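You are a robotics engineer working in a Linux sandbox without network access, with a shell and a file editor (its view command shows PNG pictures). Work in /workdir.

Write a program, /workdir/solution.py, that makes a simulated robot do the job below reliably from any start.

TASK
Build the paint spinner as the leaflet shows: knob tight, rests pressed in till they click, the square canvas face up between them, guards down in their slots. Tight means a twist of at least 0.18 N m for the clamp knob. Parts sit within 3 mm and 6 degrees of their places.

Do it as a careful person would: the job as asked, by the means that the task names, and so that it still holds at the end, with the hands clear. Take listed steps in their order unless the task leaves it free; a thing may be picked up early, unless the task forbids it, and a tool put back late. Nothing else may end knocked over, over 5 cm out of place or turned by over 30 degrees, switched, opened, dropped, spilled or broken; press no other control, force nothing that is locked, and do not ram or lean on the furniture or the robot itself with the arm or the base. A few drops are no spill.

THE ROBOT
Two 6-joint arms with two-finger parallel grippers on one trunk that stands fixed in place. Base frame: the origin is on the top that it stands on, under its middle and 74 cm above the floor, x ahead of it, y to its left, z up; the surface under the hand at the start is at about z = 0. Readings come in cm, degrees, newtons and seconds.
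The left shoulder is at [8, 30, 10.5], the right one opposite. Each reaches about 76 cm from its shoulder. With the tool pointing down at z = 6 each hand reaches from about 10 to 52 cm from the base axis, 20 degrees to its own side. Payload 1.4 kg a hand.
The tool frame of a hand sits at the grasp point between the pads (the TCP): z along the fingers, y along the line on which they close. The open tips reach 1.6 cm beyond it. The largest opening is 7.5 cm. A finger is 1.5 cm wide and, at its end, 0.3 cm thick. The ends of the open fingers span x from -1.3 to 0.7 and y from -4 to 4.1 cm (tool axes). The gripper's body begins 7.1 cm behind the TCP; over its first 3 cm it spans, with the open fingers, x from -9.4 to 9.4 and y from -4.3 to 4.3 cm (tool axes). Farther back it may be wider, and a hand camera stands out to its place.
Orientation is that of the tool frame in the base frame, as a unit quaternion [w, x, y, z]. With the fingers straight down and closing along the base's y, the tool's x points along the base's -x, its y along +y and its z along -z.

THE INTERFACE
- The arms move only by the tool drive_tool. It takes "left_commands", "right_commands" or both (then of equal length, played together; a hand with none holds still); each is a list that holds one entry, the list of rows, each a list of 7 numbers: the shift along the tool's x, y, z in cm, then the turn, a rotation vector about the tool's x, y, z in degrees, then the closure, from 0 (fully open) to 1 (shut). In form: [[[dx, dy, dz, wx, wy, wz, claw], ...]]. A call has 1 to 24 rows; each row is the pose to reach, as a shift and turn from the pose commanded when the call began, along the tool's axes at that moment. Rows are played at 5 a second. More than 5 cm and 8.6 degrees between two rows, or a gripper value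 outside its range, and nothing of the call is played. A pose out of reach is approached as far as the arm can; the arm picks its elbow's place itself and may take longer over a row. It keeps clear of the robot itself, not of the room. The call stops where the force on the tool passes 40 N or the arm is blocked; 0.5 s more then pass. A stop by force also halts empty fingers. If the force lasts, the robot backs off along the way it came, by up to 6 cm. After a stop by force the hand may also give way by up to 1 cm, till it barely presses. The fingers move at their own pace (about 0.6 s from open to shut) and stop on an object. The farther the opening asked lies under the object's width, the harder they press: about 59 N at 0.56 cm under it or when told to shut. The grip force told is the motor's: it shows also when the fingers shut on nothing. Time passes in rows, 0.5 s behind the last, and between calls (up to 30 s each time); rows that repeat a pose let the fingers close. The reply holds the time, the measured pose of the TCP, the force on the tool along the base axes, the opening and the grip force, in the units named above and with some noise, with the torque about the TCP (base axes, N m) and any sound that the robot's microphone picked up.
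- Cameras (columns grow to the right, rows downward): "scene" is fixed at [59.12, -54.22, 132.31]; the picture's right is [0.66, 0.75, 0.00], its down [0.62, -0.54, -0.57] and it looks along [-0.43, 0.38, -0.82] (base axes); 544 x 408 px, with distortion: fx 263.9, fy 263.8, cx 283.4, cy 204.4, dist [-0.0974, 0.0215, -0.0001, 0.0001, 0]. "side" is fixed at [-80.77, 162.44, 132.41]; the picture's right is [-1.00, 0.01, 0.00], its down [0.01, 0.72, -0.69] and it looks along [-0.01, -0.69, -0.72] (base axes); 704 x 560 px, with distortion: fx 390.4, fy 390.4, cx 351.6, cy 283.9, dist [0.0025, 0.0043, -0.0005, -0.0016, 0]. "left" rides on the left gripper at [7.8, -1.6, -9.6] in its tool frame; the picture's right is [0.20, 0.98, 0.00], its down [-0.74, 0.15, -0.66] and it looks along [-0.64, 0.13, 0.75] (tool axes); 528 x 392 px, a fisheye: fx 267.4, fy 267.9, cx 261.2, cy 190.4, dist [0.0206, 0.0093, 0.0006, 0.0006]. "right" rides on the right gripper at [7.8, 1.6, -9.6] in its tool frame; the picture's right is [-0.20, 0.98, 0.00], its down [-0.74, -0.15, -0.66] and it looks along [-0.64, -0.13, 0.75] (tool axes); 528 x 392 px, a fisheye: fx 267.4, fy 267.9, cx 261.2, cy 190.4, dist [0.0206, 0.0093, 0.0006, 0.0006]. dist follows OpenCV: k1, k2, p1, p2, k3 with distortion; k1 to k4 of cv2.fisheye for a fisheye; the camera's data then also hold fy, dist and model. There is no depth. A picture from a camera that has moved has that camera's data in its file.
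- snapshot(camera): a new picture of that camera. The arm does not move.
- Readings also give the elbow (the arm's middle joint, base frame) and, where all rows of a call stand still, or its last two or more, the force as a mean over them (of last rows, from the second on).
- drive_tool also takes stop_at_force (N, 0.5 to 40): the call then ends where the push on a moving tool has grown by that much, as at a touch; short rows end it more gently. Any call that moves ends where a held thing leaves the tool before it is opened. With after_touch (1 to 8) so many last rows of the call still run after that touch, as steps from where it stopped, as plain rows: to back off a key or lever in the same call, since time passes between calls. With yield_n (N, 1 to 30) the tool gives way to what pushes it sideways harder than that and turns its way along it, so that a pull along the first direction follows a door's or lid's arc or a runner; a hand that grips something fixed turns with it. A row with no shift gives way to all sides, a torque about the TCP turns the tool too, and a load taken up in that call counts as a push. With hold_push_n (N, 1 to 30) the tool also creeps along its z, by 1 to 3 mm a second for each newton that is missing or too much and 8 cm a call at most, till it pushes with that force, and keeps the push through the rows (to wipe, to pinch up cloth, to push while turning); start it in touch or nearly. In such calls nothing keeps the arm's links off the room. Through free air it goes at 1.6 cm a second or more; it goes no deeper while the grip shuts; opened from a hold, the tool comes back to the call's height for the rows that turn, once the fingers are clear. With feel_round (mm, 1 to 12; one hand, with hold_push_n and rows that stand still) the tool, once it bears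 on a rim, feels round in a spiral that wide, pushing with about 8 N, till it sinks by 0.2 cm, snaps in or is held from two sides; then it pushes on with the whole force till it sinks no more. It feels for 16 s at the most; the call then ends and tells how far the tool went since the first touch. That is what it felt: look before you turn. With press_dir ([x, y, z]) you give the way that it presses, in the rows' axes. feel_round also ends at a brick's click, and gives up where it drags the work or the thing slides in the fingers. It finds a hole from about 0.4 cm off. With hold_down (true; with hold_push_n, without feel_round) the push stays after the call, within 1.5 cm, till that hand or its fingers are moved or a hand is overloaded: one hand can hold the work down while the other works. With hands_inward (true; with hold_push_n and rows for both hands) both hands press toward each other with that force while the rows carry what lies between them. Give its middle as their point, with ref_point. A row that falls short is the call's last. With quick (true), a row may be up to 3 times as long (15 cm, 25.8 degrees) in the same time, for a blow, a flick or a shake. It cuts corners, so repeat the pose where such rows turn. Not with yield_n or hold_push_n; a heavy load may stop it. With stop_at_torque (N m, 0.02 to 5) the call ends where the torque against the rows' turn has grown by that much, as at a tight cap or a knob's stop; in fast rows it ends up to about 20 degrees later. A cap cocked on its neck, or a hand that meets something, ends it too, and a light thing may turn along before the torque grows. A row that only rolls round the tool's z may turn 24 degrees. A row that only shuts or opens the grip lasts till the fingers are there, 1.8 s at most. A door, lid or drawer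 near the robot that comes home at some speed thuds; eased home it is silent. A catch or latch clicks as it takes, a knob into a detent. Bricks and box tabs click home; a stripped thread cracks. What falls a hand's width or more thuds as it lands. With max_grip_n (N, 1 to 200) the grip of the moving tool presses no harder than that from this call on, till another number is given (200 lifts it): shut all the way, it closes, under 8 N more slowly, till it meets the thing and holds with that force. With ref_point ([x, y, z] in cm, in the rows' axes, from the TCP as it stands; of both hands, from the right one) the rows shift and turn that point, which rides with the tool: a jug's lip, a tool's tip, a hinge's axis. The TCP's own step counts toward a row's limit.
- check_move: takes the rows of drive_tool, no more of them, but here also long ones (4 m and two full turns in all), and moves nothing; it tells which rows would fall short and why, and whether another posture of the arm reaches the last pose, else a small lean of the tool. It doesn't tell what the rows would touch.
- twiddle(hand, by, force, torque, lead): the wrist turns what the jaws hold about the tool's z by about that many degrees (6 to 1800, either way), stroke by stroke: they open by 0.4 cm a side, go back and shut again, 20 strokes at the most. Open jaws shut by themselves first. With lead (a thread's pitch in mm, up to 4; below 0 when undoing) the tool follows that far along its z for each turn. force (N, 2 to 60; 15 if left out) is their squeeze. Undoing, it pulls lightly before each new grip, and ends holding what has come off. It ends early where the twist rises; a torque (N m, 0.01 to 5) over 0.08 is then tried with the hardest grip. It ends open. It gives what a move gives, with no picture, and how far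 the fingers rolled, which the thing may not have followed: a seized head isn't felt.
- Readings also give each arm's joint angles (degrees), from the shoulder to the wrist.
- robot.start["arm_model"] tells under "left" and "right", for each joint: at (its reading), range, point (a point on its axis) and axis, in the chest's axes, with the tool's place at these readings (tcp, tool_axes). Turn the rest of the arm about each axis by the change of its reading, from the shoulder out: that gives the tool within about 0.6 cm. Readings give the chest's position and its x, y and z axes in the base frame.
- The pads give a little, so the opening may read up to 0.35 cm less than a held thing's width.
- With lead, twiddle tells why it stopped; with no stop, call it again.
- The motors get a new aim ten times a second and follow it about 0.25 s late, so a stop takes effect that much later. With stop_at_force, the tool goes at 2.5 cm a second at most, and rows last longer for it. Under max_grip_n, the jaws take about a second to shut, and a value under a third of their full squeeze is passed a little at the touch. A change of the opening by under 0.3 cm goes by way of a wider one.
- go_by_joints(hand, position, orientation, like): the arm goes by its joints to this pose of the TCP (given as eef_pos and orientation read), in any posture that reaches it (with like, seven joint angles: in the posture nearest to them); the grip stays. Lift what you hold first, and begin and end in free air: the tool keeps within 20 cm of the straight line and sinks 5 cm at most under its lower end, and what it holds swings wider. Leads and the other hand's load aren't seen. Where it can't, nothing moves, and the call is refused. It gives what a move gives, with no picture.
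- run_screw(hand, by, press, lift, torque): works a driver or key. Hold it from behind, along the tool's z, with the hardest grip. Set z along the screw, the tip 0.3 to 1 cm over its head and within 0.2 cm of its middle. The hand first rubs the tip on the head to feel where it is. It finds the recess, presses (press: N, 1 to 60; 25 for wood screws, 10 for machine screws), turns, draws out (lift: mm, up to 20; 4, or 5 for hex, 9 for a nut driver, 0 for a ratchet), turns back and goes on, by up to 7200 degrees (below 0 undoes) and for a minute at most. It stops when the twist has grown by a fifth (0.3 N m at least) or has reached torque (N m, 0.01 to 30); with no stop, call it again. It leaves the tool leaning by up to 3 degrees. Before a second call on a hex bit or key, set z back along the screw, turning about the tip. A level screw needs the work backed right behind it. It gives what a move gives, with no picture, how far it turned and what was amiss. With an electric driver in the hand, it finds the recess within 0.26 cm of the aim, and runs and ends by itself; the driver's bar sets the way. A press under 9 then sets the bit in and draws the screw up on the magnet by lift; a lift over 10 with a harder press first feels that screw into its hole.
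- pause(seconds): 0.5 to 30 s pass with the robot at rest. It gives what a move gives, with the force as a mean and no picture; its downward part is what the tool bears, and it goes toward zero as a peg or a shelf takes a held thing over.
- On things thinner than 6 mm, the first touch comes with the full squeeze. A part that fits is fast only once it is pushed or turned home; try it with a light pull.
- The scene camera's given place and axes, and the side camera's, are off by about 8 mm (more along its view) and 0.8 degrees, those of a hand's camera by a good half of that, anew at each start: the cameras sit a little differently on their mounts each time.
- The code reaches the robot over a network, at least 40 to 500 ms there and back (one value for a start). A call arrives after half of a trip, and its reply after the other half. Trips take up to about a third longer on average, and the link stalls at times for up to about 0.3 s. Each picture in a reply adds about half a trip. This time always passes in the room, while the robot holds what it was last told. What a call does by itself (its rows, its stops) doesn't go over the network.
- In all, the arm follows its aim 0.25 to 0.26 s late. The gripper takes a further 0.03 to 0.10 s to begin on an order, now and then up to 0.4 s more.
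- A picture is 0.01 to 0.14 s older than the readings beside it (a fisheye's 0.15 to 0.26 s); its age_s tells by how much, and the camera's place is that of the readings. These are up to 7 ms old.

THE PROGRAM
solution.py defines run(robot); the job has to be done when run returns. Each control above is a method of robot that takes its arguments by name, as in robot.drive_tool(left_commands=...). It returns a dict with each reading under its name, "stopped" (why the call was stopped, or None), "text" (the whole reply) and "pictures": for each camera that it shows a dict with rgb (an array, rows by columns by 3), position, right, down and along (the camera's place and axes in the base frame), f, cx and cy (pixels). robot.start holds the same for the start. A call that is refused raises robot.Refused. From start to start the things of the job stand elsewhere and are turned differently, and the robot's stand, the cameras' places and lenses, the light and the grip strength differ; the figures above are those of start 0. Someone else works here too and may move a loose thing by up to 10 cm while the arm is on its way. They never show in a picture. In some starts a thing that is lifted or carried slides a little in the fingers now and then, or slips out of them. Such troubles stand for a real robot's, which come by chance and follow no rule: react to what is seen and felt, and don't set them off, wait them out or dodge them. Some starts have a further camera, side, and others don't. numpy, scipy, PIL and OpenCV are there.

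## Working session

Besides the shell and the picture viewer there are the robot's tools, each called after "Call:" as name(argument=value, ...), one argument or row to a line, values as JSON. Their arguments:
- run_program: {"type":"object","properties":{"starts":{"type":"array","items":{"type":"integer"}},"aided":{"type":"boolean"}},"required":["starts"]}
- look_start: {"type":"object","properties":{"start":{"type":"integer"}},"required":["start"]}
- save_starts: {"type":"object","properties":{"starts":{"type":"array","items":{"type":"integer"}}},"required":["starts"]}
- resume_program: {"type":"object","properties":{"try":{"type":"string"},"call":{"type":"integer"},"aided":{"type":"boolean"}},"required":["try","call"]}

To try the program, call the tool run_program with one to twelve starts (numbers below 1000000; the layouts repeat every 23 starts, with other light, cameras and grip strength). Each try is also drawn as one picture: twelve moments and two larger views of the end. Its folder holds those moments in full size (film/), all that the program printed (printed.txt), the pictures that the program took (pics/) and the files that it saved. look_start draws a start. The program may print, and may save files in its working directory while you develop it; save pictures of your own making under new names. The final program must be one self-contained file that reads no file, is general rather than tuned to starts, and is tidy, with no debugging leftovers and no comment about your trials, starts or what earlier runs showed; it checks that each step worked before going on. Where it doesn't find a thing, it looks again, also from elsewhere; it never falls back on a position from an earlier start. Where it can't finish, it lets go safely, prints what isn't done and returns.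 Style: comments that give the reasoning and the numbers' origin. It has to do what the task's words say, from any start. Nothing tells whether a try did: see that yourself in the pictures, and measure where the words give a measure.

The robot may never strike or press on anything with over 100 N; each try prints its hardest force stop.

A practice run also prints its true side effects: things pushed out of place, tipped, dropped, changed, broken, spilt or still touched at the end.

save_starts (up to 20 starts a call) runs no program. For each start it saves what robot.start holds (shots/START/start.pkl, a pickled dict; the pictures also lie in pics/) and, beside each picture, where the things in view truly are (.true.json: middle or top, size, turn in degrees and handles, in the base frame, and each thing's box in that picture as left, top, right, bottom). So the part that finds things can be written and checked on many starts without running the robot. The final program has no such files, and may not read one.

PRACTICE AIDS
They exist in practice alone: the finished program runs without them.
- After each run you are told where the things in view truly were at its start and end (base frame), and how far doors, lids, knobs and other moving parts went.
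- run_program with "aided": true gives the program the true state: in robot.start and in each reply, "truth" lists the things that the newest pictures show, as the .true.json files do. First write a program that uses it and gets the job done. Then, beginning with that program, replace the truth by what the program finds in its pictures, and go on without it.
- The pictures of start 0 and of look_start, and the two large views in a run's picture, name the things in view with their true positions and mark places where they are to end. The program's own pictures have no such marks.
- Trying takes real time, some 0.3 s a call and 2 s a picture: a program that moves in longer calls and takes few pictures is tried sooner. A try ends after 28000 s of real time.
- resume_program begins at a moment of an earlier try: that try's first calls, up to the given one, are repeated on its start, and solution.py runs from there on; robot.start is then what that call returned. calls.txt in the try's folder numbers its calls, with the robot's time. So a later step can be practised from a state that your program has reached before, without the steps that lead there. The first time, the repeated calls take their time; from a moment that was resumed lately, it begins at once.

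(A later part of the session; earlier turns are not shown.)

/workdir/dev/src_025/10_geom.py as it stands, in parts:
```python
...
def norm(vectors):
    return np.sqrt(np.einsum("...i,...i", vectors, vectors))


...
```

```bash
cd /workdir; cat dev/n.sh; sh dev/n.sh 025_start94 560 700 | cut -c1-230
```

```text
# n.sh run            -> overview ; n.sh run from to [grep -v pattern] -> details
f=/workdir/runs/$1/notes.txt
if [ -z "$2" ]; then grep -E "TROUBLE|CHECKPOINT|BASE MOVED|real " $f | sed -E 's/CHECKPOINT (done )?//; s/TROUBLE //; s/[A-Za-z]*\(.(.*).\)/!\1/; s/^\[([0-9]+) [0-9]+s\]/\1/; s/ \{.*//' | cut -c1-60 | tr '\n' ';'; echo
else awk -v a=$2 -v b=$3 '{n=substr($1,2)+0; if (n>=a && n<=b) print}' $f | grep -vE "${4:-anchor}" | sed -E 's/ +/ /g; s/^\[([0-9]+) [0-9]+s\]/\1/; s/stopped in row [0-9]+ //; s/; the commanded.*//' | cut -c1-190; fi
560 gripped 2.65 [-0. -0. 0.14 -0. -0.01 -0. ]
564 held rest 0.64 [-0.05 0.01 0.13 -0.77 -0.99 -0. ] (3.94 -6.17 10.95 t1.1 y-10.9) | res 4.0,-6.2 z10.0 y139 t1
564 cross 0.87 (-0.00 -0.07 6.46 t0.2 y32.4) | ora 0.1,-0.2 z6.5 y32 t0
564 lower 0.81 (0.05 0.05 6.45 t0.1 y-56.2) | bla 0.1,-0.2 z6.4 y-56 t0
566 held rest 0.88 [-0.03 -0.01 0.01 -0.04 0.46 -0. ] (3.95 -5.79 9.10 t0.3 y-11.0) | res 4.0,-5.8 z8.2 y139 t0
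566 cross 0.91 (0.02 -0.10 6.47 t0.2 y32.3) | ora 0.1,-0.2 z6.5 y32 t0
566 lower 0.71 (0.14 -0.06 6.46 t0.0 y-56.2) | bla 0.1,-0.2 z6.4 y-56 t0
572 slide 0.8 (4.19 -5.91 8.65 t0.3 y-11.4) F2,-1,2 M0.08 w2.65 | res 4.2,-6.0 z7.7 y139 t0
573 bear 7 ('F-3,6,3 M-0.02 w2.51', array([ 0.04, -0.04, -0.15])) ('F-3,0,5 M0.01 w2.65', array([ 0.07, -0.04, -0.03])) | ora 0.1,-0.2 z6.5 y32 t0 | res 4.2,-6.0 z7.6 y139 t1
574 stopped: (right hand): it sank and bears again, or is held from two sides
574 text: the right tool went since the first touch: [-0.12, 0.05, -0.62]
574 felt -0.53 F0,0,8 M-0.02 w2.65 | res 4.1,-5.9 z7.0 y139 t0
575 bear 13 ('F-1,0,11 M-0.01 w2.51', array([ 0.06, -0.01, -0.24])) ('F1,0,8 M0.00 w2.65', array([-0. , 0.01, -0.08])) | ora 0.2,-0.2 z6.5 y33 t0 | res 4.1,-5.9 z7.0 y139 t0
576 text: heard: snap
576 bear 19 ('F-3,5,19 M-0.03 w2.51', array([-0.06, 0.02, -0.56])) ('F2,0,13 M0.05 w2.65', array([-0.02, 0.06, -0.37])) | ora 0.2,-0.2 z6.5 y33 t0 | res 4.1,-5.9 z6.8 y139 t0
577 bear 0 ('F1,-1,-3 M-0.03 w2.51', array([-0.05, -0.03, 0.53])) ('F0,0,-1 M0.00 w2.65', array([-0.08, 0.2 , 0.24])) | ora 0.1,-0.1 z6.9 y33 t0 | res 4.0,-5.8 z7.2 y139 t1
585 cross 0.89 (0.11 -0.00 6.45 t0.2 y31.9) | ora 0.1,-0.0 z6.5 y32 t0
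585 lower 0.67 (0.14 0.02 6.47 t0.3 y-56.3) | bla 0.1,-0.0 z6.5 y-56 t0
585 confirm rest 118 0.97 (3.97 -5.78 7.65 t0.7 y-56.3) | res 4.0,-5.7 z6.8 y138 t0
585 CHECKPOINT done rest 1
585 steady 1 1.69 -90 0 27
591 cross 0.83 (0.19 0.05 6.47 t0.2 y31.9) | ora 0.1,-0.0 z6.5 y32 t0
591 lower 0.67 (0.19 -0.04 6.44 t0.1 y-56.5) | bla 0.1,-0.0 z6.5 y-56 t0
593 cross gripped right F1,0,1 M0.02 w3.08 | ora 0.1,-0.0 z6.5 y32 t0
602 cross 0.81 (0.04 0.01 6.49 t0.2 y-57.9) | ora 0.0,0.0 z6.5 y-58 t0
602 lower 0.51 (0.09 -0.04 6.45 t0.1 y-147.6) | bla 0.0,0.0 z6.5 y-146 t0
606 cross gripped left F1,-1,0 M0.01 w2.54 | ora 0.1,-0.0 z6.5 y-60 t0
606 == rest 120 right 0.0 [ 0.1 0. -0.99] [-0.33 0. 2. ] 5.0 (3.80 -6.00 7.65 t0.0 y2.1)
608 sight rest 0.89 [-0.04 -0.17 0.1 ]
610 sight rest 0.92 [0.04 0.12 0.06]
611 gripped 2.65 [-0.1 -0. 0.01 0. 0. 0. ]
615 held rest 0.46 [ 0.19 -0.01 0.08 -0.35 -0.03 0. ] (4.06 -5.81 10.96 t0.3 y2.1) | res -5.9,-3.7 z6.8 y46 t1 | res 3.9,-5.9 z10.1 y152 t1
615 cross 0.87 (-0.07 0.24 6.45 t0.2 y-60.2) | ora 0.0,0.0 z6.4 y-60 t1
615 lower 0.87 (-0.14 0.15 6.43 t0.1 y-148.2) | bla 0.0,0.0 z6.4 y-148 t1
621 held rest 0.82 [-0.08 0.01 0.12 -0.28 -0.69 0. ] (3.26 -5.81 9.30 t0.4 y-0.3) | res -5.9,-3.7 z6.8 y47 t1 | res 3.2,-5.8 z8.4 y150 t0
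621 cross 0.87 (-0.02 0.14 6.51 t0.1 y-60.3) | ora 0.0,0.0 z6.4 y-60 t1
621 lower 0.82 (-0.09 0.08 6.45 t0.1 y-148.2) | bla 0.0,0.0 z6.5 y-148 t1
627 slide 0.8 (3.30 -6.04 8.49 t0.4 y0.0) F4,0,3 M0.02 w2.65 | res -5.9,-3.7 z6.8 y47 t1 | res 3.3,-6.0 z7.6 y150 t1
628 bear 7 ('F-3,6,1 M-0.03 w2.54', array([-0.19, 0.18, -0.37])) ('F2,-1,9 M0.00 w2.65', array([-0.15, -0.05, -0.18])) | ora -0.0,-0.1 z6.3 y-59 t2 | res -5.8,-3.8 z6.8 y47 t2 | res 3.4,-6.0
629 text: the right tool went since the first touch: [0.05, -0.05, -0.05]
629 felt -0.03 F0,0,8 M0.07 w2.65 | res -5.7,-4.0 z6.8 y47 t2 | res 3.4,-6.1 z7.4 y150 t1
630 bear 0 ('F-2,5,-5 M0.00 w2.51', array([-0.16, -0.04, 0.47])) ('F1,0,1 M-0.02 w2.65', array([-0.01, -0.09, 0.25])) | ora -0.0,-0.2 z6.3 y-58 t4 | res -5.7,-4.1 z7.1 y48 t4 | res 3.4,-6.1 
631 slide 3.4 (3.39 -5.89 11.22 t0.7 y-0.0) F-2,0,-2 M0.00 w2.65 | res -5.7,-4.1 z7.1 y48 t4 | res 3.4,-5.9 z10.3 y150 t1
632 held rest 0.51 [ 0.01 -0.01 0.01 -0.03 -0.21 -0. ] (3.44 -5.90 11.28 t0.8 y-0.0) | res -5.7,-4.1 z7.1 y48 t4 | res 3.4,-5.9 z10.4 y150 t1
632 cross 0.77 (0.09 0.11 6.68 t0.5 y-60.5) | ora -0.0,-0.2 z6.3 y-58 t4
632 lower 0.74 (0.27 0.03 6.49 t0.2 y-147.0) | bla -0.0,-0.2 z6.7 y-147 t4
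638 held rest 0.9 [-0.04 0. 0.02 0.17 0.5 -0. ] (3.33 -6.06 9.08 t1.3 y-0.6) | res -5.7,-4.1 z7.1 y48 t4 | res 3.4,-6.0 z8.2 y150 t1
638 cross 0.75 (0.00 0.26 6.55 t0.3 y-61.2) | ora -0.0,-0.2 z6.3 y-58 t4
638 lower 0.61 (0.09 0.20 6.47 t0.3 y-149.8) | bla -0.0,-0.2 z6.8 y-147 t4
642 slide 0.8 (3.35 -6.01 8.54 t0.6 y-1.3) F1,0,0 M0.02 w2.65 | res -5.7,-4.1 z7.1 y48 t4 | res 3.4,-6.0 z7.6 y149 t1
643 bear 7 ('F0,-1,7 M-0.02 w2.51', array([-0.1 , -0.1 , -0.23])) ('F-4,0,0 M-0.03 w2.65', array([ 0.1 , -0.15, -0.2 ])) | ora 0.1,-0.3 z6.1 y-58 t3 | res -5.7,-4.2 z6.7 y48 t3 | res 3.5,-6.
644 text: the right tool went since the first touch: [0.02, -0.05, -0.02]
644 felt -0.08 F0,0,8 M0.01 w2.65 | res -5.7,-4.2 z6.7 y48 t3 | res 3.5,-6.0 z7.3 y148 t1
645 bear 0 ('F1,-2,-2 M-0.02 w2.51', array([-0.17, -0.05, 0.22])) ('F2,0,0 M-0.03 w2.65', array([-0.05, -0.01, 0.17])) | ora -0.0,-0.2 z6.0 y-58 t4 | res -5.7,-4.1 z6.7 y48 t4 | res 3.5,-6.0
646 slide 3.4 (3.37 -5.84 11.36 t0.8 y-1.3) F0,0,-2 M-0.01 w2.65 | res -5.7,-4.1 z6.7 y48 t4 | res 3.3,-5.9 z10.4 y149 t1
647 held rest 0.46 [ 0.05 -0. -0.04 0. -0.41 0. ] (3.40 -5.86 11.30 t1.2 y-1.3) | res -5.7,-4.1 z6.7 y48 t4 | res 3.3,-5.9 z10.4 y149 t1
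647 cross 0.9 (-0.02 0.07 6.45 t0.3 y-60.5) | ora -0.0,-0.2 z6.0 y-58 t4
647 lower 0.83 (0.04 -0.15 6.45 t0.1 y-146.9) | bla -0.0,-0.2 z6.5 y-147 t4
651 held rest 0.89 [-0.02 0. 0.02 0.07 0.17 0. ] (3.54 -5.89 8.99 t0.7 y0.2) | res -5.7,-4.1 z6.7 y48 t4 | res 3.6,-5.9 z8.1 y150 t1
651 cross 0.86 (-0.09 0.05 6.49 t0.5 y-60.4) | ora -0.0,-0.2 z6.0 y-58 t4
651 lower 0.8 (-0.04 -0.17 6.46 t0.1 y-146.8) | bla -0.0,-0.2 z6.5 y-147 t4
657 slide 0.8 (3.46 -6.04 8.35 t0.5 y-1.1) F1,0,1 M0.05 w2.65 | res -5.7,-4.1 z6.8 y48 t4 | res 3.6,-5.8 z7.5 y149 t1
658 bear 7 ('F-2,5,2 M0.01 w2.51', array([-0.12, -0.14, -0.15])) ('F-1,0,3 M0.01 w2.65', array([-0.06, 0.08, -0.35])) | ora 0.1,-0.4 z6.0 y-58 t4 | res -5.7,-4.3 z6.7 y48 t4 | res 3.5,-5.8 z
659 text: the right tool went since the first touch: [0.01, -0.07, -0.03]
659 felt -0.05 F0,0,8 M0.01 w2.65 | res -5.7,-4.3 z6.7 y48 t4 | res 3.5,-5.9 z7.2 y148 t1
660 bear 13 ('F-1,2,13 M0.00 w2.51', array([-0. , -0.05, -0.34])) ('F-1,0,11 M-0.01 w2.65', array([-0.03, -0.12, -0.1 ])) | ora 0.1,-0.4 z5.9 y-58 t4 | res -5.7,-4.3 z6.6 y48 t4 | res 3.5,-5
661 bear 19 ('F-5,5,21 M-0.03 w2.51', array([-0. , 0.04, -0.7 ])) ('F1,0,22 M0.00 w2.65', array([-0.08, -0.04, -0.21])) | ora 0.1,-0.4 z5.9 y-58 t4 | res -5.7,-4.3 z6.6 y48 t4 | res 3.5,-5.9
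662 bear 25 ('F-5,5,25 M-0.02 w2.51', array([-0.09, 0.2 , -1.52])) ('F0,0,25 M-0.01 w2.65', array([-0.21, -0.05, -0.36])) | ora 0.1,-0.4 z5.9 y-58 t4 | res -5.7,-4.3 z6.6 y48 t4 | res 3.4,-5
663 bear 0 ('F1,-3,-3 M0.01 w2.51', array([ 0.08, -0.05, 0.28])) ('F1,0,-1 M0.01 w2.65', array([-0.01, -0.13, 0.25])) | ora 0.1,-0.3 z6.0 y-58 t4 | res -5.7,-4.2 z6.7 y48 t4 | res 3.5,-5.9 z
664 slide 3.4 (3.35 -6.29 11.33 t0.8 y-1.1) F-3,1,-2 M-0.02 w2.65 | res -5.6,-4.1 z6.7 y48 t4 | res 3.5,-6.0 z10.4 y149 t1
665 held rest 0.46 [ 0.04 0. -0.05 0.1 0.27 -0. ] (3.53 -6.08 11.28 t0.6 y-1.1) | res -5.6,-4.1 z6.7 y48 t4 | res 3.5,-6.0 z10.4 y149 t1
665 cross 0.9 (0.04 -0.02 6.44 t0.3 y-60.9) | ora 0.1,-0.2 z6.0 y-58 t4
665 lower 0.81 (0.10 -0.27 6.45 t0.1 y-147.1) | bla 0.1,-0.2 z6.5 y-147 t4
669 held rest 0.88 [-0.04 -0. 0.04 0.02 -0.32 -0. ] (3.20 -6.21 9.13 t0.5 y-0.6) | res -5.6,-4.1 z6.8 y48 t4 | res 3.2,-6.1 z8.2 y149 t0
669 cross 0.81 (0.09 0.05 6.55 t0.6 y-61.1) | ora 0.1,-0.2 z6.1 y-58 t4
669 lower 0.62 (0.13 -0.01 6.47 t0.2 y-148.9) | bla 0.1,-0.2 z6.6 y-147 t4
675 slide 0.8 (3.30 -6.12 8.38 t0.6 y-1.3) F4,-1,2 M0.07 w2.65 | res -5.6,-4.1 z6.9 y48 t4 | res 3.1,-6.1 z7.4 y148 t1
676 bear 7 ('F-3,6,1 M0.00 w2.51', array([ 0.06, -0.09, -0.03])) ('F-1,0,0 M0.01 w2.65', array([-0.17, 0.1 , -0.21])) | ora 0.2,-0.4 z5.9 y-58 t4 | res -5.6,-4.3 z6.7 y48 t4 | res 3.1,-6.1 z
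677 text: the right tool went since the first touch: [0.01, -0.03, -0.06]
677 felt -0.28 F0,0,8 M-0.04 w2.65 | res -5.7,-4.3 z6.6 y48 t5 | res 3.0,-6.1 z7.1 y148 t1
678 bear 13 ('F-1,2,14 M-0.06 w2.51', array([-0. , -0.06, -0.27])) ('F0,0,11 M-0.04 w2.65', array([-0.02, -0.07, -0.05])) | ora 0.2,-0.4 z5.8 y-58 t4 | res -5.7,-4.3 z6.6 y48 t4 | res 3.0,-6
679 bear 19 ('F-4,5,22 M-0.02 w2.51', array([-0.01, 0.03, -0.65])) ('F-1,0,20 M0.04 w2.65', array([-0.05, -0.05, -0.13])) | ora 0.2,-0.4 z5.9 y-58 t4 | res -5.7,-4.3 z6.6 y48 t4 | res 3.0,-6
680 bear 25 ('F-4,5,25 M-0.06 w2.51', array([-0.08, 0.2 , -1.43])) ('F0,0,25 M0.00 w2.65', array([-0.2 , 0.03, -0.32])) | ora 0.2,-0.4 z5.8 y-58 t4 | res -5.7,-4.3 z6.6 y48 t4 | res 3.0,-6.1
681 bear 0 ('F-1,0,-4 M0.03 w2.51', array([ 0.05, -0.07, 0.32])) ('F3,0,0 M0.00 w2.65', array([-0.12, -0.04, 0.28])) | ora 0.1,-0.3 z5.9 y-58 t5 | res -5.7,-4.2 z6.7 y48 t5 | res 2.9,-6.1 z7
682 slide 3.4 (3.52 -6.21 11.36 t0.2 y-1.0) F-4,1,-2 M-0.04 w2.65 | res -5.7,-4.2 z6.7 y48 t5 | res 3.3,-6.1 z10.5 y149 t0
683 held rest 0.52 [ 0.02 0. -0.01 -0.02 0.03 0. ] (3.28 -6.20 11.34 t0.2 y-1.0) | res -5.7,-4.2 z6.7 y48 t5 | res 3.3,-6.1 z10.5 y149 t0
683 cross 0.88 (0.03 -0.03 6.44 t0.4 y-61.2) | ora 0.1,-0.3 z5.9 y-58 t5
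683 lower 0.81 (0.12 -0.27 6.45 t0.1 y-147.2) | bla 0.1,-0.3 z6.4 y-147 t5
686 held rest 0.89 [-0.03 -0. 0.02 -0.12 0.27 -0. ] (3.51 -6.41 9.05 t0.3 y-1.3) | res -5.7,-4.2 z6.7 y48 t5 | res 3.5,-6.4 z8.2 y148 t0
686 cross 0.82 (0.02 0.07 6.51 t0.7 y-61.3) | ora 0.1,-0.3 z5.9 y-58 t5
686 lower 0.64 (0.05 0.00 6.46 t0.3 y-149.0) | bla 0.1,-0.3 z6.5 y-147 t5
692 slide 0.8 (3.41 -6.26 8.52 t0.7 y-1.1) F-2,1,0 M-0.04 w2.65 | res -5.7,-4.2 z6.8 y48 t5 | res 3.6,-6.4 z7.7 y148 t1
693 bear 7 ('F-2,3,5 M-0.05 w2.51', array([-0.06, -0.14, -0.07])) ('F0,0,1 M0.03 w2.65', array([-0.07, 0.04, -0.18])) | ora 0.1,-0.4 z5.9 y-58 t4 | res -5.7,-4.3 z6.6 y48 t4 | res 3.5,-6.3 z
694 text: the right tool went since the first touch: [-0.03, -0.03, -0.01]
694 felt -0.32 F0,0,8 M0.05 w2.65 | res -5.7,-4.3 z6.6 y48 t5 | res 3.4,-6.4 z7.1 y148 t1
695 bear 13 ('F-2,2,14 M0.02 w2.51', array([ 0.02, -0.07, -0.3 ])) ('F-2,0,11 M-0.05 w2.65', array([ 0.01, -0.09, -0.08])) | ora 0.1,-0.4 z5.8 y-58 t4 | res -5.7,-4.4 z6.6 y48 t4 | res 3.4,-
696 bear 19 ('F-5,7,21 M-0.04 w2.51', array([-0.03, -0.06, -0.54])) ('F-2,0,17 M-0.03 w2.65', array([-0.01, -0.02, -0.16])) | ora 0.1,-0.4 z5.8 y-58 t4 | res -5.7,-4.4 z6.6 y48 t4 | res 3.4,
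697 bear 25 ('F-5,7,24 M-0.04 w2.51', array([-0.08, 0.15, -1.39])) ('F0,0,24 M-0.02 w2.65', array([-0.08, -0.02, -0.31])) | ora 0.1,-0.4 z5.8 y-58 t5 | res -5.7,-4.4 z6.6 y48 t5 | res 3.4,-6
698 bear 0 ('F-1,3,-4 M0.05 w2.51', array([-0. , -0.09, 0.38])) ('F0,0,-1 M0.01 w2.65', array([0.08, 0.01, 0.25])) | ora 0.1,-0.3 z6.0 y-58 t5 | res -5.7,-4.2 z6.8 y48 t5 | res 3.5,-6.3 z7.3
699 slide 3.4 (3.62 -6.19 11.30 t0.0 y-1.3) F-3,0,-1 M-0.01 w2.65 | res -5.7,-4.2 z6.8 y48 t5 | res 3.7,-6.4 z10.4 y148 t0
699 TROUBLE Trouble('the rest does not click')
```

```bash
cd /workdir; cat dev/harness.py; cat dev/lib.py | head -120; cat dev/tr.py
```

```text
# ======================= development harness (not in the final program)
import pickle as _pk, time as _tm, traceback as _tb
np.set_printoptions(precision=2, suppress=True, linewidth=170)
class Rec:
    def __init__(s, robot):
        s._r = robot; s.start = robot.start; s.Refused = robot.Refused; s.log = []; s.truth = {}; s.time = 0; s.n = s.n0 = 0; s.last_truth = []; s.real = {}; s.limit = 1e9
        s._note('start', {}, robot.start)
    def _note(s, n, k, r):
        s.time = r.get('time', s.time)
        if r.get('truth'):
            s.last_truth = r['truth']
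            for t in r['truth']:
                L = s.truth.setdefault(t['name'], [])
                L[:] = [u for u in L if norm(np.subtract(u['centre'], t['centre'])) > 1.5] + [t]
        c = dict(r); c['pictures'] = {h: dict(p, rgb=cv2.imencode('.png', p['rgb'])[1]) for h, p in r.get('pictures', {}).items()}
        s.log.append((n, k, c))
    def __getattr__(s, n):
        def f(**k):
            t = _tm.time(); s.n += 1
            if s.time > s.limit: s.n -= 1; raise TimeoutError('dev time limit')
            try: r = getattr(s._r, n)(**k)
            except s._r.Refused as e:
                s.log.append((n, k, {'refused': str(e)})); raise
            s.real[n] = s.real.get(n, 0) + _tm.time() - t
            s._note(n, k, r)
            if r.get('stopped'): note('stopped:', r['stopped'][:150])
            for l in r.get('text', '').split('\n'):
                if n != 'snapshot' and not l.startswith(('time', 'left_', 'right_', 'chest', 'head', 'stopped', 'left joints', 'right joints', 'hardest', 'stops so')): note('text:', l[:300])
            return r
        return f
REC = None
def note(*a): print('[%d %.0fs]' % (REC.n, REC.time) if REC else '', *[round(float(x), 2) if isinstance(x, (float, np.floating)) else x for x in a], file=_NOTES, flush=True)
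import sys as _sys
_NOTES = _sys.stdout
class _P(_pk.Pickler):
    def persistent_id(s, o):
        if isinstance(o, Rec): return 'REC'
        if isinstance(o, Kind): return [k for k, v in globals().items() if v is o][0]
        if isinstance(o, type) and globals().get(o.__name__) is o: return o.__name__
class _U(_pk.Unpickler):
    def persistent_load(s, n): return globals()[n]
def checkpoint(label, b, *more):
    note('CHECKPOINT', label)
    if hasattr(type(REC._r), 'is_replay'): return
    keep = b.views, b.sightings; b.views, b.sightings = [], {a: [] for a in b.arms}
    _P(open('state%d.pkl' % REC.n, 'wb')).dump((REC.n, REC.truth, b, more)); b.views, b.sightings = keep
def restore(path):
    REC.n, REC.truth, b, more = _U(open('/workdir/runs/%s/state%d.pkl' % path, 'rb')).load(); REC.n0 = REC.n
    return (b, *more)
TN={'bearing':'ball bearing','spacer':'brass spacer','hub':'spinner hub','black arm':'black spinner arm','orange arm':'orange spinner arm','knob':'clamp knob','rest':'canvas rest','canvas':'square canvas','guard':'splash guard'}
def tell(*kinds):
    if 'spinner base' not in REC.truth: return ''
    tb=REC.truth['spinner base'][-1]; B=inverse(upright([*tb['centre'][:2],0],tb['yaw']+90)); out=''
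    for kind in kinds:
      for t in REC.last_truth:
        p=place(B,np.array(t['centre']))
        if t['name']==TN[kind.name] and norm(p[:2])<15: out+=' | %s %.1f,%.1f z%s y%d t%d'%(kind.name[:3],*p[:2],t['foot_top_z'][0],wrap(t['yaw']-tb['yaw']-90),t['tilt'])
    return out
def rel(b,P): return '(%.2f %.2f %.2f t%.1f y%.1f)'%(*untwist(inverse(b.base)@P)[:3],tilt(P),heading((inverse(b.base)@P)[:3,0]))
def sense(arm): return 'F%d,%d,%d M%.2f w%.2f'%(*arm.force.round(0),arm.reply[arm.hand+'_wrist_torque'][2],arm.width)
_run = run
def run(robot):
    global REC, _NOTES
    live = not hasattr(type(robot), 'is_replay')
    if live: _NOTES = open('notes.txt', 'w')
    REC = Rec(robot); t = _tm.time(); c = _tm.process_time()
    try: _run(REC)
    except Exception:
        if not live: raise
        print(_tb.format_exc().splitlines()[-1][-100:]); note(_tb.format_exc())
    note('real', round(_tm.time() - t), 'cpu', round(_tm.process_time() - c), {k: round(v) for k, v in REC.real.items()})
    if live: _pk.dump(REC.log, open('log.pkl', 'wb'))
_LAY=[[38.9, -19.0, -84.0], [34.5, -14.0, -90.0], [35.8, -28.0, -88.0], [37.9, -5.6, -90.0], [39.9, -9.5, -92.0], [38.4, 0.1, -90.0], [39.5, -3.9, -92.0], [39.6, -20.1, -87.0], [40.1, -9.7, -92.0], [39.0, 1.2, -93.0], [39.5, 1.0, -90.0], [38.5, -27.7, -91.0], [39.7, 0.1, -93.0], [39.5, -19.0, -90.0], [38.7, -27.9, -91.0], [39.5, -9.0, -90.0], [39.5, -29.0, -90.0], [39.5, -9.0, -90.0], [39.5, -14.0, -90.0], [37.4, -12.7, -90.0], [39.0, -8.8, -89.0], [39.7, -19.1, -89.0], [38.0, -8.7, -90.0]]
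def layout():
    t=[t for t in REC.start["truth"] if t["name"]=="spinner base"][0]; return int(norm(np.array(_LAY)-(t["centre"][:2]+[t["yaw"]])).argmin())
import glob,pickle,sys,time
exec(compile(''.join(open(f).read() for f in sorted(glob.glob('/workdir/dev/src/*.py'))),'/workdir/dev/all.py','exec'))
open('/workdir/dev/all.py','w').write(''.join(open(f).read() for f in sorted(glob.glob('/workdir/dev/src/*.py'))))
np.set_printoptions(precision=2,suppress=True,linewidth=170)
def note(*a): print(*a)
class _R: pass
def load_views(path):
    D=pickle.load(open(path+'/views.pkl','rb')); st=pickle.load(open('/workdir/shots/3/start.pkl','rb')); r=_R(); r.start=st
    arms={h:Arm(r,h,{}) for h in SIDE}; V=[]
    for d in D['views']:
        a=arms[d['hand']]; a.errors=d['errors']; a.width=d['width']
        v=View(dict(st['pictures'][d['hand']],rgb=cv2.imdecode(d['rgb'],1)),a,d['q']); v.tag=d['tag']; V.append(v)
    for a in arms.values(): a.colour_cast=measure_colour_cast([v for v in V if v.arm is a][:8],D['base'])
    D['V']=V; del D['views']; return D
def mosaic(ims,n,path='/workdir/dev/a.png'):
    h=max(i.shape[0] for i in ims); w=max(i.shape[1] for i in ims); R=(len(ims)+n-1)//n
    M=np.zeros((R*h,n*w,3),np.uint8)
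    for k,i in enumerate(ims): M[k//n*h:k//n*h+i.shape[0],k%n*w:k%n*w+i.shape[1]]=i if i.ndim==3 else i[...,None]
    cv2.imwrite(path,M[...,::-1])
def crop(v,p,half,size,img=None):
    c=v.pixels(np.array(p,float)) if len(p)==3 else np.array(p,float); s=size/(2*half)
    M=np.array([[s,0,size/2-s*c[0]],[0,s,size/2-s*c[1]]]); return cv2.warpAffine(v.rgb if img is None else img,M,(size,size),flags=cv2.INTER_CUBIC),M
def rect(v,p,half,size):
    "upright perspective crop centred on p; half in cm"
    d=unit(p-v.eye); r=unit(np.cross(d,UP)); dn=np.cross(d,r); a=np.linspace(-half,half,size)
    P=p+a[None,:,None]*r+a[:,None,None]*dn; px=v.pixels(P).astype(np.float32)
    def to(X):
        X=np.asarray(X,float)-v.eye; X=X*(norm(p-v.eye)/(X@d))[...,None]; return np.stack([X@r,X@dn],-1)/half*(size-1)/2+(size-1)/2
    return cv2.remap(v.rgb,px[...,0],px[...,1],cv2.INTER_CUBIC),to
SURVEYS=['runs/007_start0','runs/007_start3']+sorted(glob.glob('runs/008_*'))
TN={'bearing':'ball bearing','spacer':'brass spacer','hub':'spinner hub','black arm':'black spinner arm','orange arm':'orange spinner arm','knob':'clamp knob','rest':'canvas rest','canvas':'square canvas','guard':'splash guard'}
def true_pose(D,k,t): return D['W']@upright(t['centre'],t['yaw'])@shift(-k.middle-UP*{'hub':1.3,'rest':.15}.get(k.name,0))
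def draw(k,P,v,half=None,size=200,reach=2.5):
    im,to=rect(v,place(P,k.pieces[0].mean(0)*[0,0,1]),half or k.size.max()*.55+1.2,size); tr=trace(k,P,v,reach)
    if tr:
        for p,m in zip(to(place(P,tr[0])),tr[3]): cv2.circle(im,tuple((p*8).round().astype(int)),5,(int(255*(1-m)),int(255*m),255*int(m<.5)),-1,cv2.LINE_AA,3)
    return im
def wire(im,to,S,col=(0,255,0)):
    if S.is_round: E=[(a,b) for z in (-1,1) for R in [ring(S.half[0],z*S.half[2])] for a,b in zip(R,np.roll(R,1,0))]
    else:
        C=grid([-1,1],[-1,1],[-1,1]); E=[(a*S.half,b*S.half) for a in C for b in C if (b-a).sum()==2 and np.abs(b-a).sum()==2]
    for a,b in E:
        p=to(place(S.pose,np.linspace(a,b,8))); cv2.polylines(im,[np.clip(p*8,-1e5,1e5).round().astype(np.int32)],False,col,1,cv2.LINE_AA,3)
def bench_of(D):
    r=_R(); r.start=pickle.load(open('/workdir/shots/3/start.pkl','rb')); b=Bench(r); b.base=D['base']
    for a in b.arms:
        o=[v.arm for v in D['V'] if v.arm.hand==a.hand][0]; a.errors=o.errors; a.colour_cast=o.colour_cast
    b.add_base(); return b
def against_truth(b,W,truth):
    out=[]
    for t in b.things:
        k=t.kind; d=[(place(t.pose,k.middle+UP*{'hub':1.3,'rest':.15}.get(k.name,0))-place(W,np.array(u['centre'])),u['tilt']) for u in truth.get(TN.get(k.name,'spinner parts board'),[])]
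        d=min(d,key=lambda x:norm(x[0])) if d else (np.ones(3)*9,0)
        if k is not BOARD and (5>norm(d[0])>.65 or norm(d[0])>7 or abs(d[0][2])>.3 or abs(d[1]-tilt(t.pose))>4 or not t.is_sure): out.append('%s %.2f %s tilt %d/%d'%(k.name,t.score,d[0].round(1),tilt(t.pose),d[1]))
    return '; '.join(out+['NO '+k.name for k in KINDS if sum(t.kind is k for t in b.things)<k.count])
def why(b,arm,tools,opening,ignore=()):
    import collections
    q=arm.joints_for(tools.reshape(-1,4,4)); ok=room_in_joints(q)>2; C=collections.Counter(joints=int((~ok).sum())); best=(-99,)
    for i in np.flatnonzero(ok):
        c,r=arm.balls(q[i],opening,NO_LOAD); tot=float(arm.clearance(q[i],opening,NO_LOAD,('clutter','other arm',*ignore)))
        g={n:(s.distance(c)-r) for n,s in b.solids.items() if not n.startswith(('clutter',*ignore))}; n=min(g,key=lambda n:g[n].min())
        key='ok' if tot>.05 else 'wrist' if tot==-99 else 'own' if tot<g[n].min()-1e-6 else n[:8]+':%.1f'%r[g[n].argmin()]
        C[key]+=1
        if tot>best[0]: best=(round(tot,2),key,n,int(i),q[i].round())
    return C.most_common(7),best
def closeups(kinds=None,pat='*'):
    r=_R(); r.start=pickle.load(open('/workdir/shots/3/start.pkl','rb'))
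    for f in sorted(glob.glob('/workdir/dev/data/%s.pkl'%pat)):
        for c in pickle.load(open(f,'rb')):
            if kinds and c['kind'] not in kinds: continue
            c['run']=f[18:-4]; c['k']=k=[k for k in KINDS if k.name==c['kind']][0]; c['V']=[]
            for d in c['views']:
                a=Arm(r,d['hand'],{}); a.errors,a.colour_cast,a.width,a.q=d['errors'],d['cast'],d['width'],d['q']
                v=View(dict(d['pic'],rgb=cv2.imdecode(d['pic']['rgb'],1)),a,d['q']); v.pose,v.doubt=d['pose'],d['doubt']; c['V'].append(v)
            c['true']=true_pose(c,k,c['t']) if c['t'] else None
            yield c
def fits(pat,who=None,kind=None):
    r=_R(); r.start=pickle.load(open('/workdir/shots/3/start.pkl','rb'))
    def arm(hand,q,width,errors):
        a=Arm(r,hand,{}); a.q,a.width,a.errors=q,width,errors; return a
    for f in sorted(glob.glob('/workdir/dev/fits/%s.pkl'%pat)):
        for c in pickle.load(open(f,'rb')):
            if who and c['who'] not in who or kind and c['kind'] not in kind: continue
            V=[]
            for d in c['views']:
                a=arm(d['hand'],d['q'],d['width'],d['errors']); a.colour_cast=d['cast']
                v=View(dict(rgb=cv2.imdecode(d['png'],1),f=d['focal'][0],fy=d['focal'][1],cx=d['centre'][0],cy=d['centre'][1],dist=d['lens'][3::-1]),a,d['q']); v.pose,v.doubt=d['pose'],d['doubt']; V.append(v)
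            c['views']=V; c['screens']=[Solid(*s) if len(s)==3 else arm(*s) for s in c['screens']]; c['kind']=k=globals()[c['kind']]; c['true']=None
            if c['tbase']:
                W=c['base']@inverse(upright([*c['tbase']['centre'][:2],0],c['tbase']['yaw']+90)); c['centre']=k.middle+UP*{'hub':1.3,'rest':.15}.get(k.name,0)
                T=[(place(W,np.array(t['centre'])),t['tilt']) for t in c['truth'] if t['name']==TN[k.name]]
                if T: c['true'],c['tilt']=min(T,key=lambda t:norm(t[0]-place(c['pose'],c['centre'])))
            yield c
def load_state(path,n=3):
    class U(pickle.Unpickler):
        def persistent_load(s,k): return None if k=='REC' else globals()[k]
    _,truth,b,more=U(open(path,'rb')).load(); b.truth=truth; return b
def rel(*a): return ''
tell=sense=rel
def run_views(run,b,a,z):
    "views of a run's log (calls a..z) rebuilt with the arms of state b; no replay"
    L=pickle.load(open('/workdir/runs/%s/log.pkl'%run,'rb')); V={}; w={}
    for i,(n,k,r) in enumerate(L[:z+1]):
        for h in SIDE: w[h]=r.get(h+'_grip_width',w.get(h))
        if n=='snapshot' and i>=a:
            arm=b.left if k['camera']=='left' else b.right; p=r['pictures'][arm.hand]; p=dict(p,rgb=cv2.imdecode(p['rgb'],1)); keep=arm.width; arm.width=w[arm.hand]
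            V[i]=v=arm.view_of(p,joints_of(arm.hand,pose_of_picture(p)@inverse(arm.read_mount))); v.n=i; v.truth=r.get('truth'); arm.width=keep
    return V
def state(run,n=9999):
    import re
    m=max(int(re.findall(r'\d+',f)[-1]) for f in glob.glob('/workdir/runs/%s/state*.pkl'%run) if int(re.findall(r'\d+',f)[-1])<=n)
    b=load_state('/workdir/runs/%s/state%d.pkl'%(run,m)); return b[2] if isinstance(b,tuple) else b
# tr.py run name [from to]: changes of a thing's true place
import pickle,sys,numpy as np
L=pickle.load(open('/workdir/runs/%s/log.pkl'%sys.argv[1],'rb')); a,b=map(int,sys.argv[3:5]) if len(sys.argv)>3 else (0,9999); old=[]
for i,(n,k,r) in enumerate(L):
    if not a<=i<=b: continue
    for t in r.get('truth') or []:
        if sys.argv[2] in t['name'] and not any(np.linalg.norm(np.subtract(t['centre'],c))<.35 and abs(t['tilt']-d)<5 for c,d in old[-6:]):
            old.append((t['centre'],t['tilt'])); print(i,t['centre'],t['yaw'],t['tilt'],'L',r.get('left_grip_width'),'R',r.get('right_grip_width'),r.get('right_eef_pos'))
```

```bash
cd /workdir/dev; cat > t30.py <<'E'
import pickle,glob,numpy as np,sys
np.set_printoptions(precision=2,suppress=True,linewidth=170)
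for f in sorted(sum([glob.glob('/workdir/runs/%s_*/log.pkl'%r) for r in sys.argv[1:]],[])):
    L=pickle.load(open(f,'rb')); prev=None
    for i,(n,k,r) in enumerate(L):
        if 'feel_round' in k and prev is not None:
            T=prev['truth']; h='left' if 'left_commands' in k else 'right'
            tip=np.array(prev[h+'_eef_pos'])
            R=[t for t in T if t['name']=='canvas rest' and np.linalg.norm(np.array(t['centre'])-tip)<4 and t['centre'][2]>7]
            A=[t for t in T if 'spinner arm' in t['name']]
            if R and A:
                def off(T):
                    R=[t for t in T if t['name']=='canvas rest' and np.linalg.norm(np.array(t['centre'])-tip)<4]; A=[t for t in T if 'spinner arm' in t['name']]
                    if not R: return np.zeros(2),0,0
                    H=[(np.array(a['centre'][:2])+s*7.08*np.array([np.cos(np.radians(a['yaw'])),np.sin(np.radians(a['yaw']))]),s*np.array([np.cos(np.radians(a['yaw'])),np.sin(np.radians(a['yaw']))]),a) for a in A for s in (1,-1)]
                    p,u,a=min(H,key=lambda x:np.linalg.norm(x[0]-R[0]['centre'][:2])); d=R[0]['centre'][:2]-p
                    return np.array([d@u,d@[-u[1],u[0]]]),R[0]['tilt'],a['tilt']
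                o=off(T); o2=off(r['truth'])
                nxt=' '.join(x[2].get('text','') for x in L[i:i+5])
                print(f.split('/')[-2],i,h,o[0],'tilt',o[1],o[2],'->',o2[0],'dt %.1f'%(r['time']-prev['time']),'SNAP' if 'snap' in nxt else '-',(r['stopped'] or '')[-45:],[l[-22:] for l in r['text'].split('\n') if 'first touch' in l])
        if r.get('truth') and 'left_eef_pos' in r: prev=r
E
python3 t30.py 022 024 025; python3 - <<'E'
import pickle
L=pickle.load(open('/workdir/runs/025_start94/log.pkl','rb'))
print(L[629][2]['text']); print([t for t in L[629][2]['truth'] if 'rest' in t['name'] or 'orange' in t['name']][:3])
E
```

```text
022_start25 485 right [-0.09 -0.13] tilt 1 0 -> [-0.03 -0.05] dt 9.5 SNAP s; the commanded pose is now the measured one [': [0.05, -0.09, -0.49]']
022_start25 540 right [0.13 0.09] tilt 1 0 -> [-0.06 -0.03] dt 14.6 SNAP s; the commanded pose is now the measured one [': [-0.07, 0.11, -0.71]']
022_start25 587 right [-0.12  0.01] tilt 0 2 -> [-0.2   0.06] dt 12.7 SNAP s; the commanded pose is now the measured one [': [0.16, -0.02, -0.67]']
022_start29 511 right [-0.06 -0.11] tilt 3 0 -> [-0.07  0.09] dt 5.7 SNAP s; the commanded pose is now the measured one [': [-0.02, 0.15, -0.77]']
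022_start29 551 right [-0.16 -0.02] tilt 2 0 -> [-0.16 -0.02] dt 2.8 SNAP s; the commanded pose is now the measured one ['h: [-0.01, 0.0, -0.37]']
022_start29 649 right [-0.2   0.06] tilt 1 1 -> [-0.16 -0.04] dt 8.5 SNAP s; the commanded pose is now the measured one [' [-0.15, -0.17, -0.59]']
022_start29 729 right [-0.44  0.24] tilt 2 1 -> [-0.53  0.41] dt 16.8 -  ['ouch: [0.06, 0.0, 0.0]']
022_start29 746 right [-0.15  0.03] tilt 0 0 -> [-0.15  0.03] dt 9.5 SNAP s; the commanded pose is now the measured one ['h: [-0.1, 0.02, -0.59]']
022_start30 435 right [-0.43  0.2 ] tilt 2 0 -> [-0.44 -0.02] dt 16.9 -  [' [-0.04, -0.07, -0.04]']
022_start30 452 right [-0.08 -0.  ] tilt 1 1 -> [-0.08 -0.  ] dt 3.7 SNAP s; the commanded pose is now the measured one ['h: [0.0, -0.01, -0.52]']
022_start30 497 right [-0.08 -0.05] tilt 1 0 -> [-0.08 -0.05] dt 4.0 SNAP s; the commanded pose is now the measured one [' [-0.01, -0.03, -0.51]']
024_start70 454 right [-0.12  0.12] tilt 1 0 -> [-0.12  0.12] dt 7.8 SNAP s; the commanded pose is now the measured one [': [0.04, -0.02, -0.45]']
024_start70 492 right [-0.13 -0.11] tilt 1 0 -> [-0.08  0.02] dt 10.6 SNAP s; the commanded pose is now the measured one [': [0.08, -0.04, -0.49]']
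024_start70 545 right [-0.16 -0.04] tilt 1 1 -> [-0.08  0.02] dt 6.8 SNAP s; the commanded pose is now the measured one [': [0.05, -0.02, -0.54]']
024_start70 598 right [-0.17 -0.05] tilt 1 0 -> [-0.09  0.01] dt 8.1 SNAP s; the commanded pose is now the measured one ['h: [0.11, 0.05, -0.56]']
024_start88 481 right [-0.12 -0.01] tilt 1 1 -> [-0.12 -0.01] dt 4.2 SNAP s; the commanded pose is now the measured one ['h: [0.0, -0.01, -0.39]']
024_start88 524 right [-0.14 -0.04] tilt 1 0 -> [-0.14 -0.04] dt 5.3 SNAP s; the commanded pose is now the measured one ['h: [0.0, -0.01, -0.52]']
024_start88 572 right [-0.12 -0.07] tilt 1 0 -> [-0.22 -0.06] dt 8.1 SNAP s; the commanded pose is now the measured one ['h: [0.03, 0.05, -0.49]']
024_start88 634 right [-0.1  -0.56] tilt 2 0 -> [-0.38 -0.57] dt 16.9 -  ['h: [0.13, 0.24, -0.18]']
024_start88 648 right [ 0.11 -0.63] tilt 1 1 -> [ 0.21 -0.65] dt 17.2 -  [' [-0.06, -0.21, -0.09]']
024_start88 659 right [ 0.04 -0.42] tilt 2 1 -> [ 0.12 -0.69] dt 16.9 -  ['ch: [0.04, 0.06, 0.01]']
024_start88 676 right [ 0.13 -0.53] tilt 1 1 -> [ 0.11 -0.66] dt 17.1 -  [': [0.04, -0.04, -0.01]']
024_start88 729 right [ 0.15 -0.31] tilt 1 0 -> [-0.11 -0.09] dt 11.6 SNAP s; the commanded pose is now the measured one ['h: [0.34, 0.34, -0.71]']
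025_start102 420 right [ 0.02 -0.21] tilt 1 0 -> [-0.11 -0.03] dt 8.2 SNAP s; the commanded pose is now the measured one ['ch: [0.1, 0.14, -0.79]']
025_start102 478 right [-0.16 -0.02] tilt 1 1 -> [-0.17  0.08] dt 7.4 SNAP s; the commanded pose is now the measured one [': [0.12, -0.03, -0.51]']
025_start102 529 right [-0.15 -0.03] tilt 0 1 -> [-0.15 -0.03] dt 7.2 SNAP s; the commanded pose is now the measured one ['ch: [0.03, 0.0, -0.49]']
025_start103 604 right [-0.12  0.01] tilt 2 0 -> [-0.06  0.1 ] dt 3.7 SNAP s; the commanded pose is now the measured one ['ch: [0.02, 0.0, -0.33]']
025_start103 657 right [-0.08 -0.59] tilt 1 2 -> [-0.2 -0.4] dt 16.8 -  ['ch: [0.21, 0.1, -0.27]']
025_start103 674 right [ 0.36 -0.62] tilt 1 4 -> [ 0.31 -0.71] dt 6.9 - s; the commanded pose is now the measured one ['h: [0.09, -0.14, -0.5]']
025_start103 691 right [ 0.11 -0.34] tilt 2 9 -> [-0.22  0.08] dt 18.3 - s; the commanded pose is now the measured one ['h: [0.26, 0.32, -0.53]']
025_start103 708 right [-0.15  0.09] tilt 2 5 -> [-0.33 -0.07] dt 16.7 - s; the commanded pose is now the measured one [': [0.43, -0.21, -0.65]']
025_start103 724 right [-0.47 -0.68] tilt 1 18 -> [-0.89 -0.68] dt 19.8 -  ['h: [0.42, 0.24, -0.53]']
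025_start103 770 right [-1.38 -0.65] tilt 1 36 -> [0. 0.] dt 20.0 -  [': [-0.02, -0.55, -0.4]']
025_start103 787 right [-2.13 -0.34] tilt 1 38 -> [0. 0.] dt 19.6 -  [' [-0.12, -0.68, -0.54]']
025_start104 528 right [-0.05 -0.28] tilt 0 1 -> [-0.12 -0.07] dt 5.5 SNAP s; the commanded pose is now the measured one ['ch: [0.09, 0.04, -0.5]']
025_start104 579 right [-0.19  0.  ] tilt 1 1 -> [-0.19  0.  ] dt 3.9 SNAP s; the commanded pose is now the measured one [': [0.01, -0.01, -0.45]']
025_start104 624 right [-0.06 -0.26] tilt 1 1 -> [ 0.03 -0.39] dt 16.9 -  [': [0.02, -0.03, -0.06]']
025_start104 639 right [ 0.05 -0.29] tilt 1 0 -> [-0.22 -0.06] dt 14.0 SNAP s; the commanded pose is now the measured one ['h: [0.16, 0.26, -0.73]']
025_start107 418 right [-0.09  0.05] tilt 1 0 -> [-0.09  0.05] dt 4.1 SNAP s; the commanded pose is now the measured one ['h: [0.01, 0.01, -0.44]']
025_start107 468 right [-0.07  0.  ] tilt 1 1 -> [-0.17  0.03] dt 5.5 SNAP s; the commanded pose is now the measured one [': [-0.01, 0.01, -0.53]']
025_start107 518 right [-0.1   0.04] tilt 1 1 -> [-0.1   0.04] dt 7.2 SNAP s; the commanded pose is now the measured one [': [0.02, -0.09, -0.53]']
025_start107 562 right [-0.1   0.04] tilt 0 1 -> [-0.1   0.04] dt 8.8 SNAP s; the commanded pose is now the measured one [': [0.06, -0.04, -0.55]']
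025_start92 574 right [-0.18  0.29] tilt 1 0 -> [-0.18  0.17] dt 17.1 -  ['ch: [0.04, -0.04, 0.0]']
025_start92 588 right [-0.12 -0.11] tilt 1 0 -> [-0.12 -0.11] dt 5.4 SNAP s; the commanded pose is now the measured one [': [0.01, -0.01, -0.37]']
025_start92 641 right [-0.07 -0.01] tilt 1 1 -> [-0.07 -0.01] dt 5.7 SNAP s; the commanded pose is now the measured one ['uch: [0.0, 0.0, -0.49]']
025_start92 699 right [-0.15  0.02] tilt 1 0 -> [-0.08 -0.05] dt 7.3 SNAP s; the commanded pose is now the measured one [': [0.02, -0.06, -0.57]']
025_start92 756 right [-0.07 -0.01] tilt 0 0 -> [-0.14  0.06] dt 7.3 SNAP s; the commanded pose is now the measured one [': [0.06, -0.05, -0.63]']
025_start94 574 right [0.06 0.13] tilt 1 0 -> [-0.14  0.03] dt 5.8 SNAP s; the commanded pose is now the measured one [': [-0.12, 0.05, -0.62]']
025_start94 629 right [-0.26 -0.14] tilt 0 2 -> [-0.26 -0.14] dt 16.9 -  [': [0.05, -0.05, -0.05]']
025_start94 644 right [-0.42 -0.15] tilt 0 3 -> [-0.51 -0.09] dt 17.3 -  [': [0.02, -0.05, -0.02]']
025_start94 659 right [-0.67  0.02] tilt 1 4 -> [-0.59 -0.04] dt 17.1 -  [': [0.01, -0.07, -0.03]']
025_start94 677 right [-0.7  -0.56] tilt 1 4 -> [-0.76 -0.64] dt 17.4 -  [': [0.01, -0.03, -0.06]']
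025_start94 694 right [-0.26 -0.26] tilt 1 4 -> [-0.23 -0.4 ] dt 17.4 -  [' [-0.03, -0.03, -0.01]']
025_start95 455 right [ 0.21 -0.41] tilt 2 0 -> [ 0.31 -0.42] dt 16.8 -  [': [0.04, -0.06, -0.05]']
025_start95 469 right [ 0.32 -0.22] tilt 3 0 -> [ 0.32 -0.35] dt 16.9 -  ['h: [0.04, 0.01, -0.01]']
025_start95 486 right [ 0.2  -0.54] tilt 4 0 -> [ 0.2  -0.54] dt 17.0 -  ['h: [-0.01, 0.0, -0.08]']
025_start95 504 right [ 0.57 -0.87] tilt 3 0 -> [ 0.67 -0.88] dt 16.9 -  ['h: [0.0, -0.04, -0.01]']
025_start95 521 right [ 0.34 -0.15] tilt 4 0 -> [ 0.34 -0.15] dt 17.2 -  ['h: [-0.01, 0.0, -0.02]']
025_start95 570 right [-0.05  0.09] tilt 0 0 -> [-0.16 -0.1 ] dt 9.8 SNAP s; the commanded pose is now the measured one ['h: [-0.08, 0.04, -0.6]']
025_start95 725 right [-0.06 -0.26] tilt 3 0 -> [-0.07 -0.23] dt 17.1 SNAP  [' [-0.05, -0.06, -0.03]']
025_start99 456 right [-0.06 -0.03] tilt 1 0 -> [-0.06 -0.03] dt 7.4 SNAP s; the commanded pose is now the measured one [': [0.05, -0.03, -0.62]']
025_start99 506 right [-0.08  0.1 ] tilt 1 1 -> [-0.08  0.1 ] dt 6.4 SNAP s; the commanded pose is now the measured one [': [-0.01, -0.03, -0.5]']
025_start99 558 right [-0.09 -0.1 ] tilt 2 0 -> [-0.09  0.03] dt 4.4 SNAP s; the commanded pose is now the measured one [' [-0.03, -0.02, -0.41]']
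025_start99 603 right [-0.15  0.08] tilt 1 1 -> [-0.09 -0.05] dt 10.4 SNAP s; the commanded pose is now the measured one [': [0.02, -0.06, -0.62]']
time: 1438.3
left_eef_pos: [31.82, -21.79, 9.07]
left_orientation: [0.272, 0.436, 0.844, -0.15]
left_wrist_force: [-0.1, -1.6, 4.4]
left_mean force: [0.45, -1.37, 5.17]
left_wrist_torque: [0.21, 0.01, -0.04]
left_grip_width: 2.51
left_gripper_force: 52.0
left_joint angles: [64.2, 50.5, 0.0, 44.7, 48.9, 94.7, 8.0]
left_elbow: [15.7, 9.9, 27.31]
right_eef_pos: [39.25, -34.06, 10.14]
right_orientation: [0.064, -0.022, 0.998, 0.011]
right_wrist_force: [2.0, -0.7, 8.6]
right_mean force: [0.31, 0.22, 8.35]
right_wrist_torque: [0.07, -0.01, 0.07]
right_grip_width: 2.65
right_gripper_force: 52.2
right_joint angles: [-6.9, 16.8, 0.0, 89.8, 66.3, 87.7, -9.3]
right_elbow: [15.49, -31.1, 35.81]
right joints allow a turn about the tool's z of: [130.0, -110.0]
the right tool went since the first touch: [0.05, -0.05, -0.05]
chest position: [0.0, -0.01, 10.5]
chest axes: [[1.0, 0.0, 0.0002], [0.0, 1.0, -0.0001], [-0.0002, 0.0001, 1.0]]
[{'name': 'orange spinner arm', 'centre': [35.8, -28.2, 7.1], 'size': [16.8, 2.6, 1.2], 'yaw': -57.0, 'tilt': 2, 'foot_top_z': [6.2, 8.0]}, {'name': 'canvas rest', 'centre': [23.2, -54.1, 2.2], 'size': [2.8, 2.8, 3.7], 'yaw': 91.0, 'tilt': 0, 'foot_top_z': [0.3, 4.0]}, {'name': 'canvas rest', 'centre': [29.0, -54.1, 2.2], 'size': [2.8, 2.8, 3.7], 'yaw': 91.0, 'tilt': 0, 'foot_top_z': [0.3, 4.0]}]
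```

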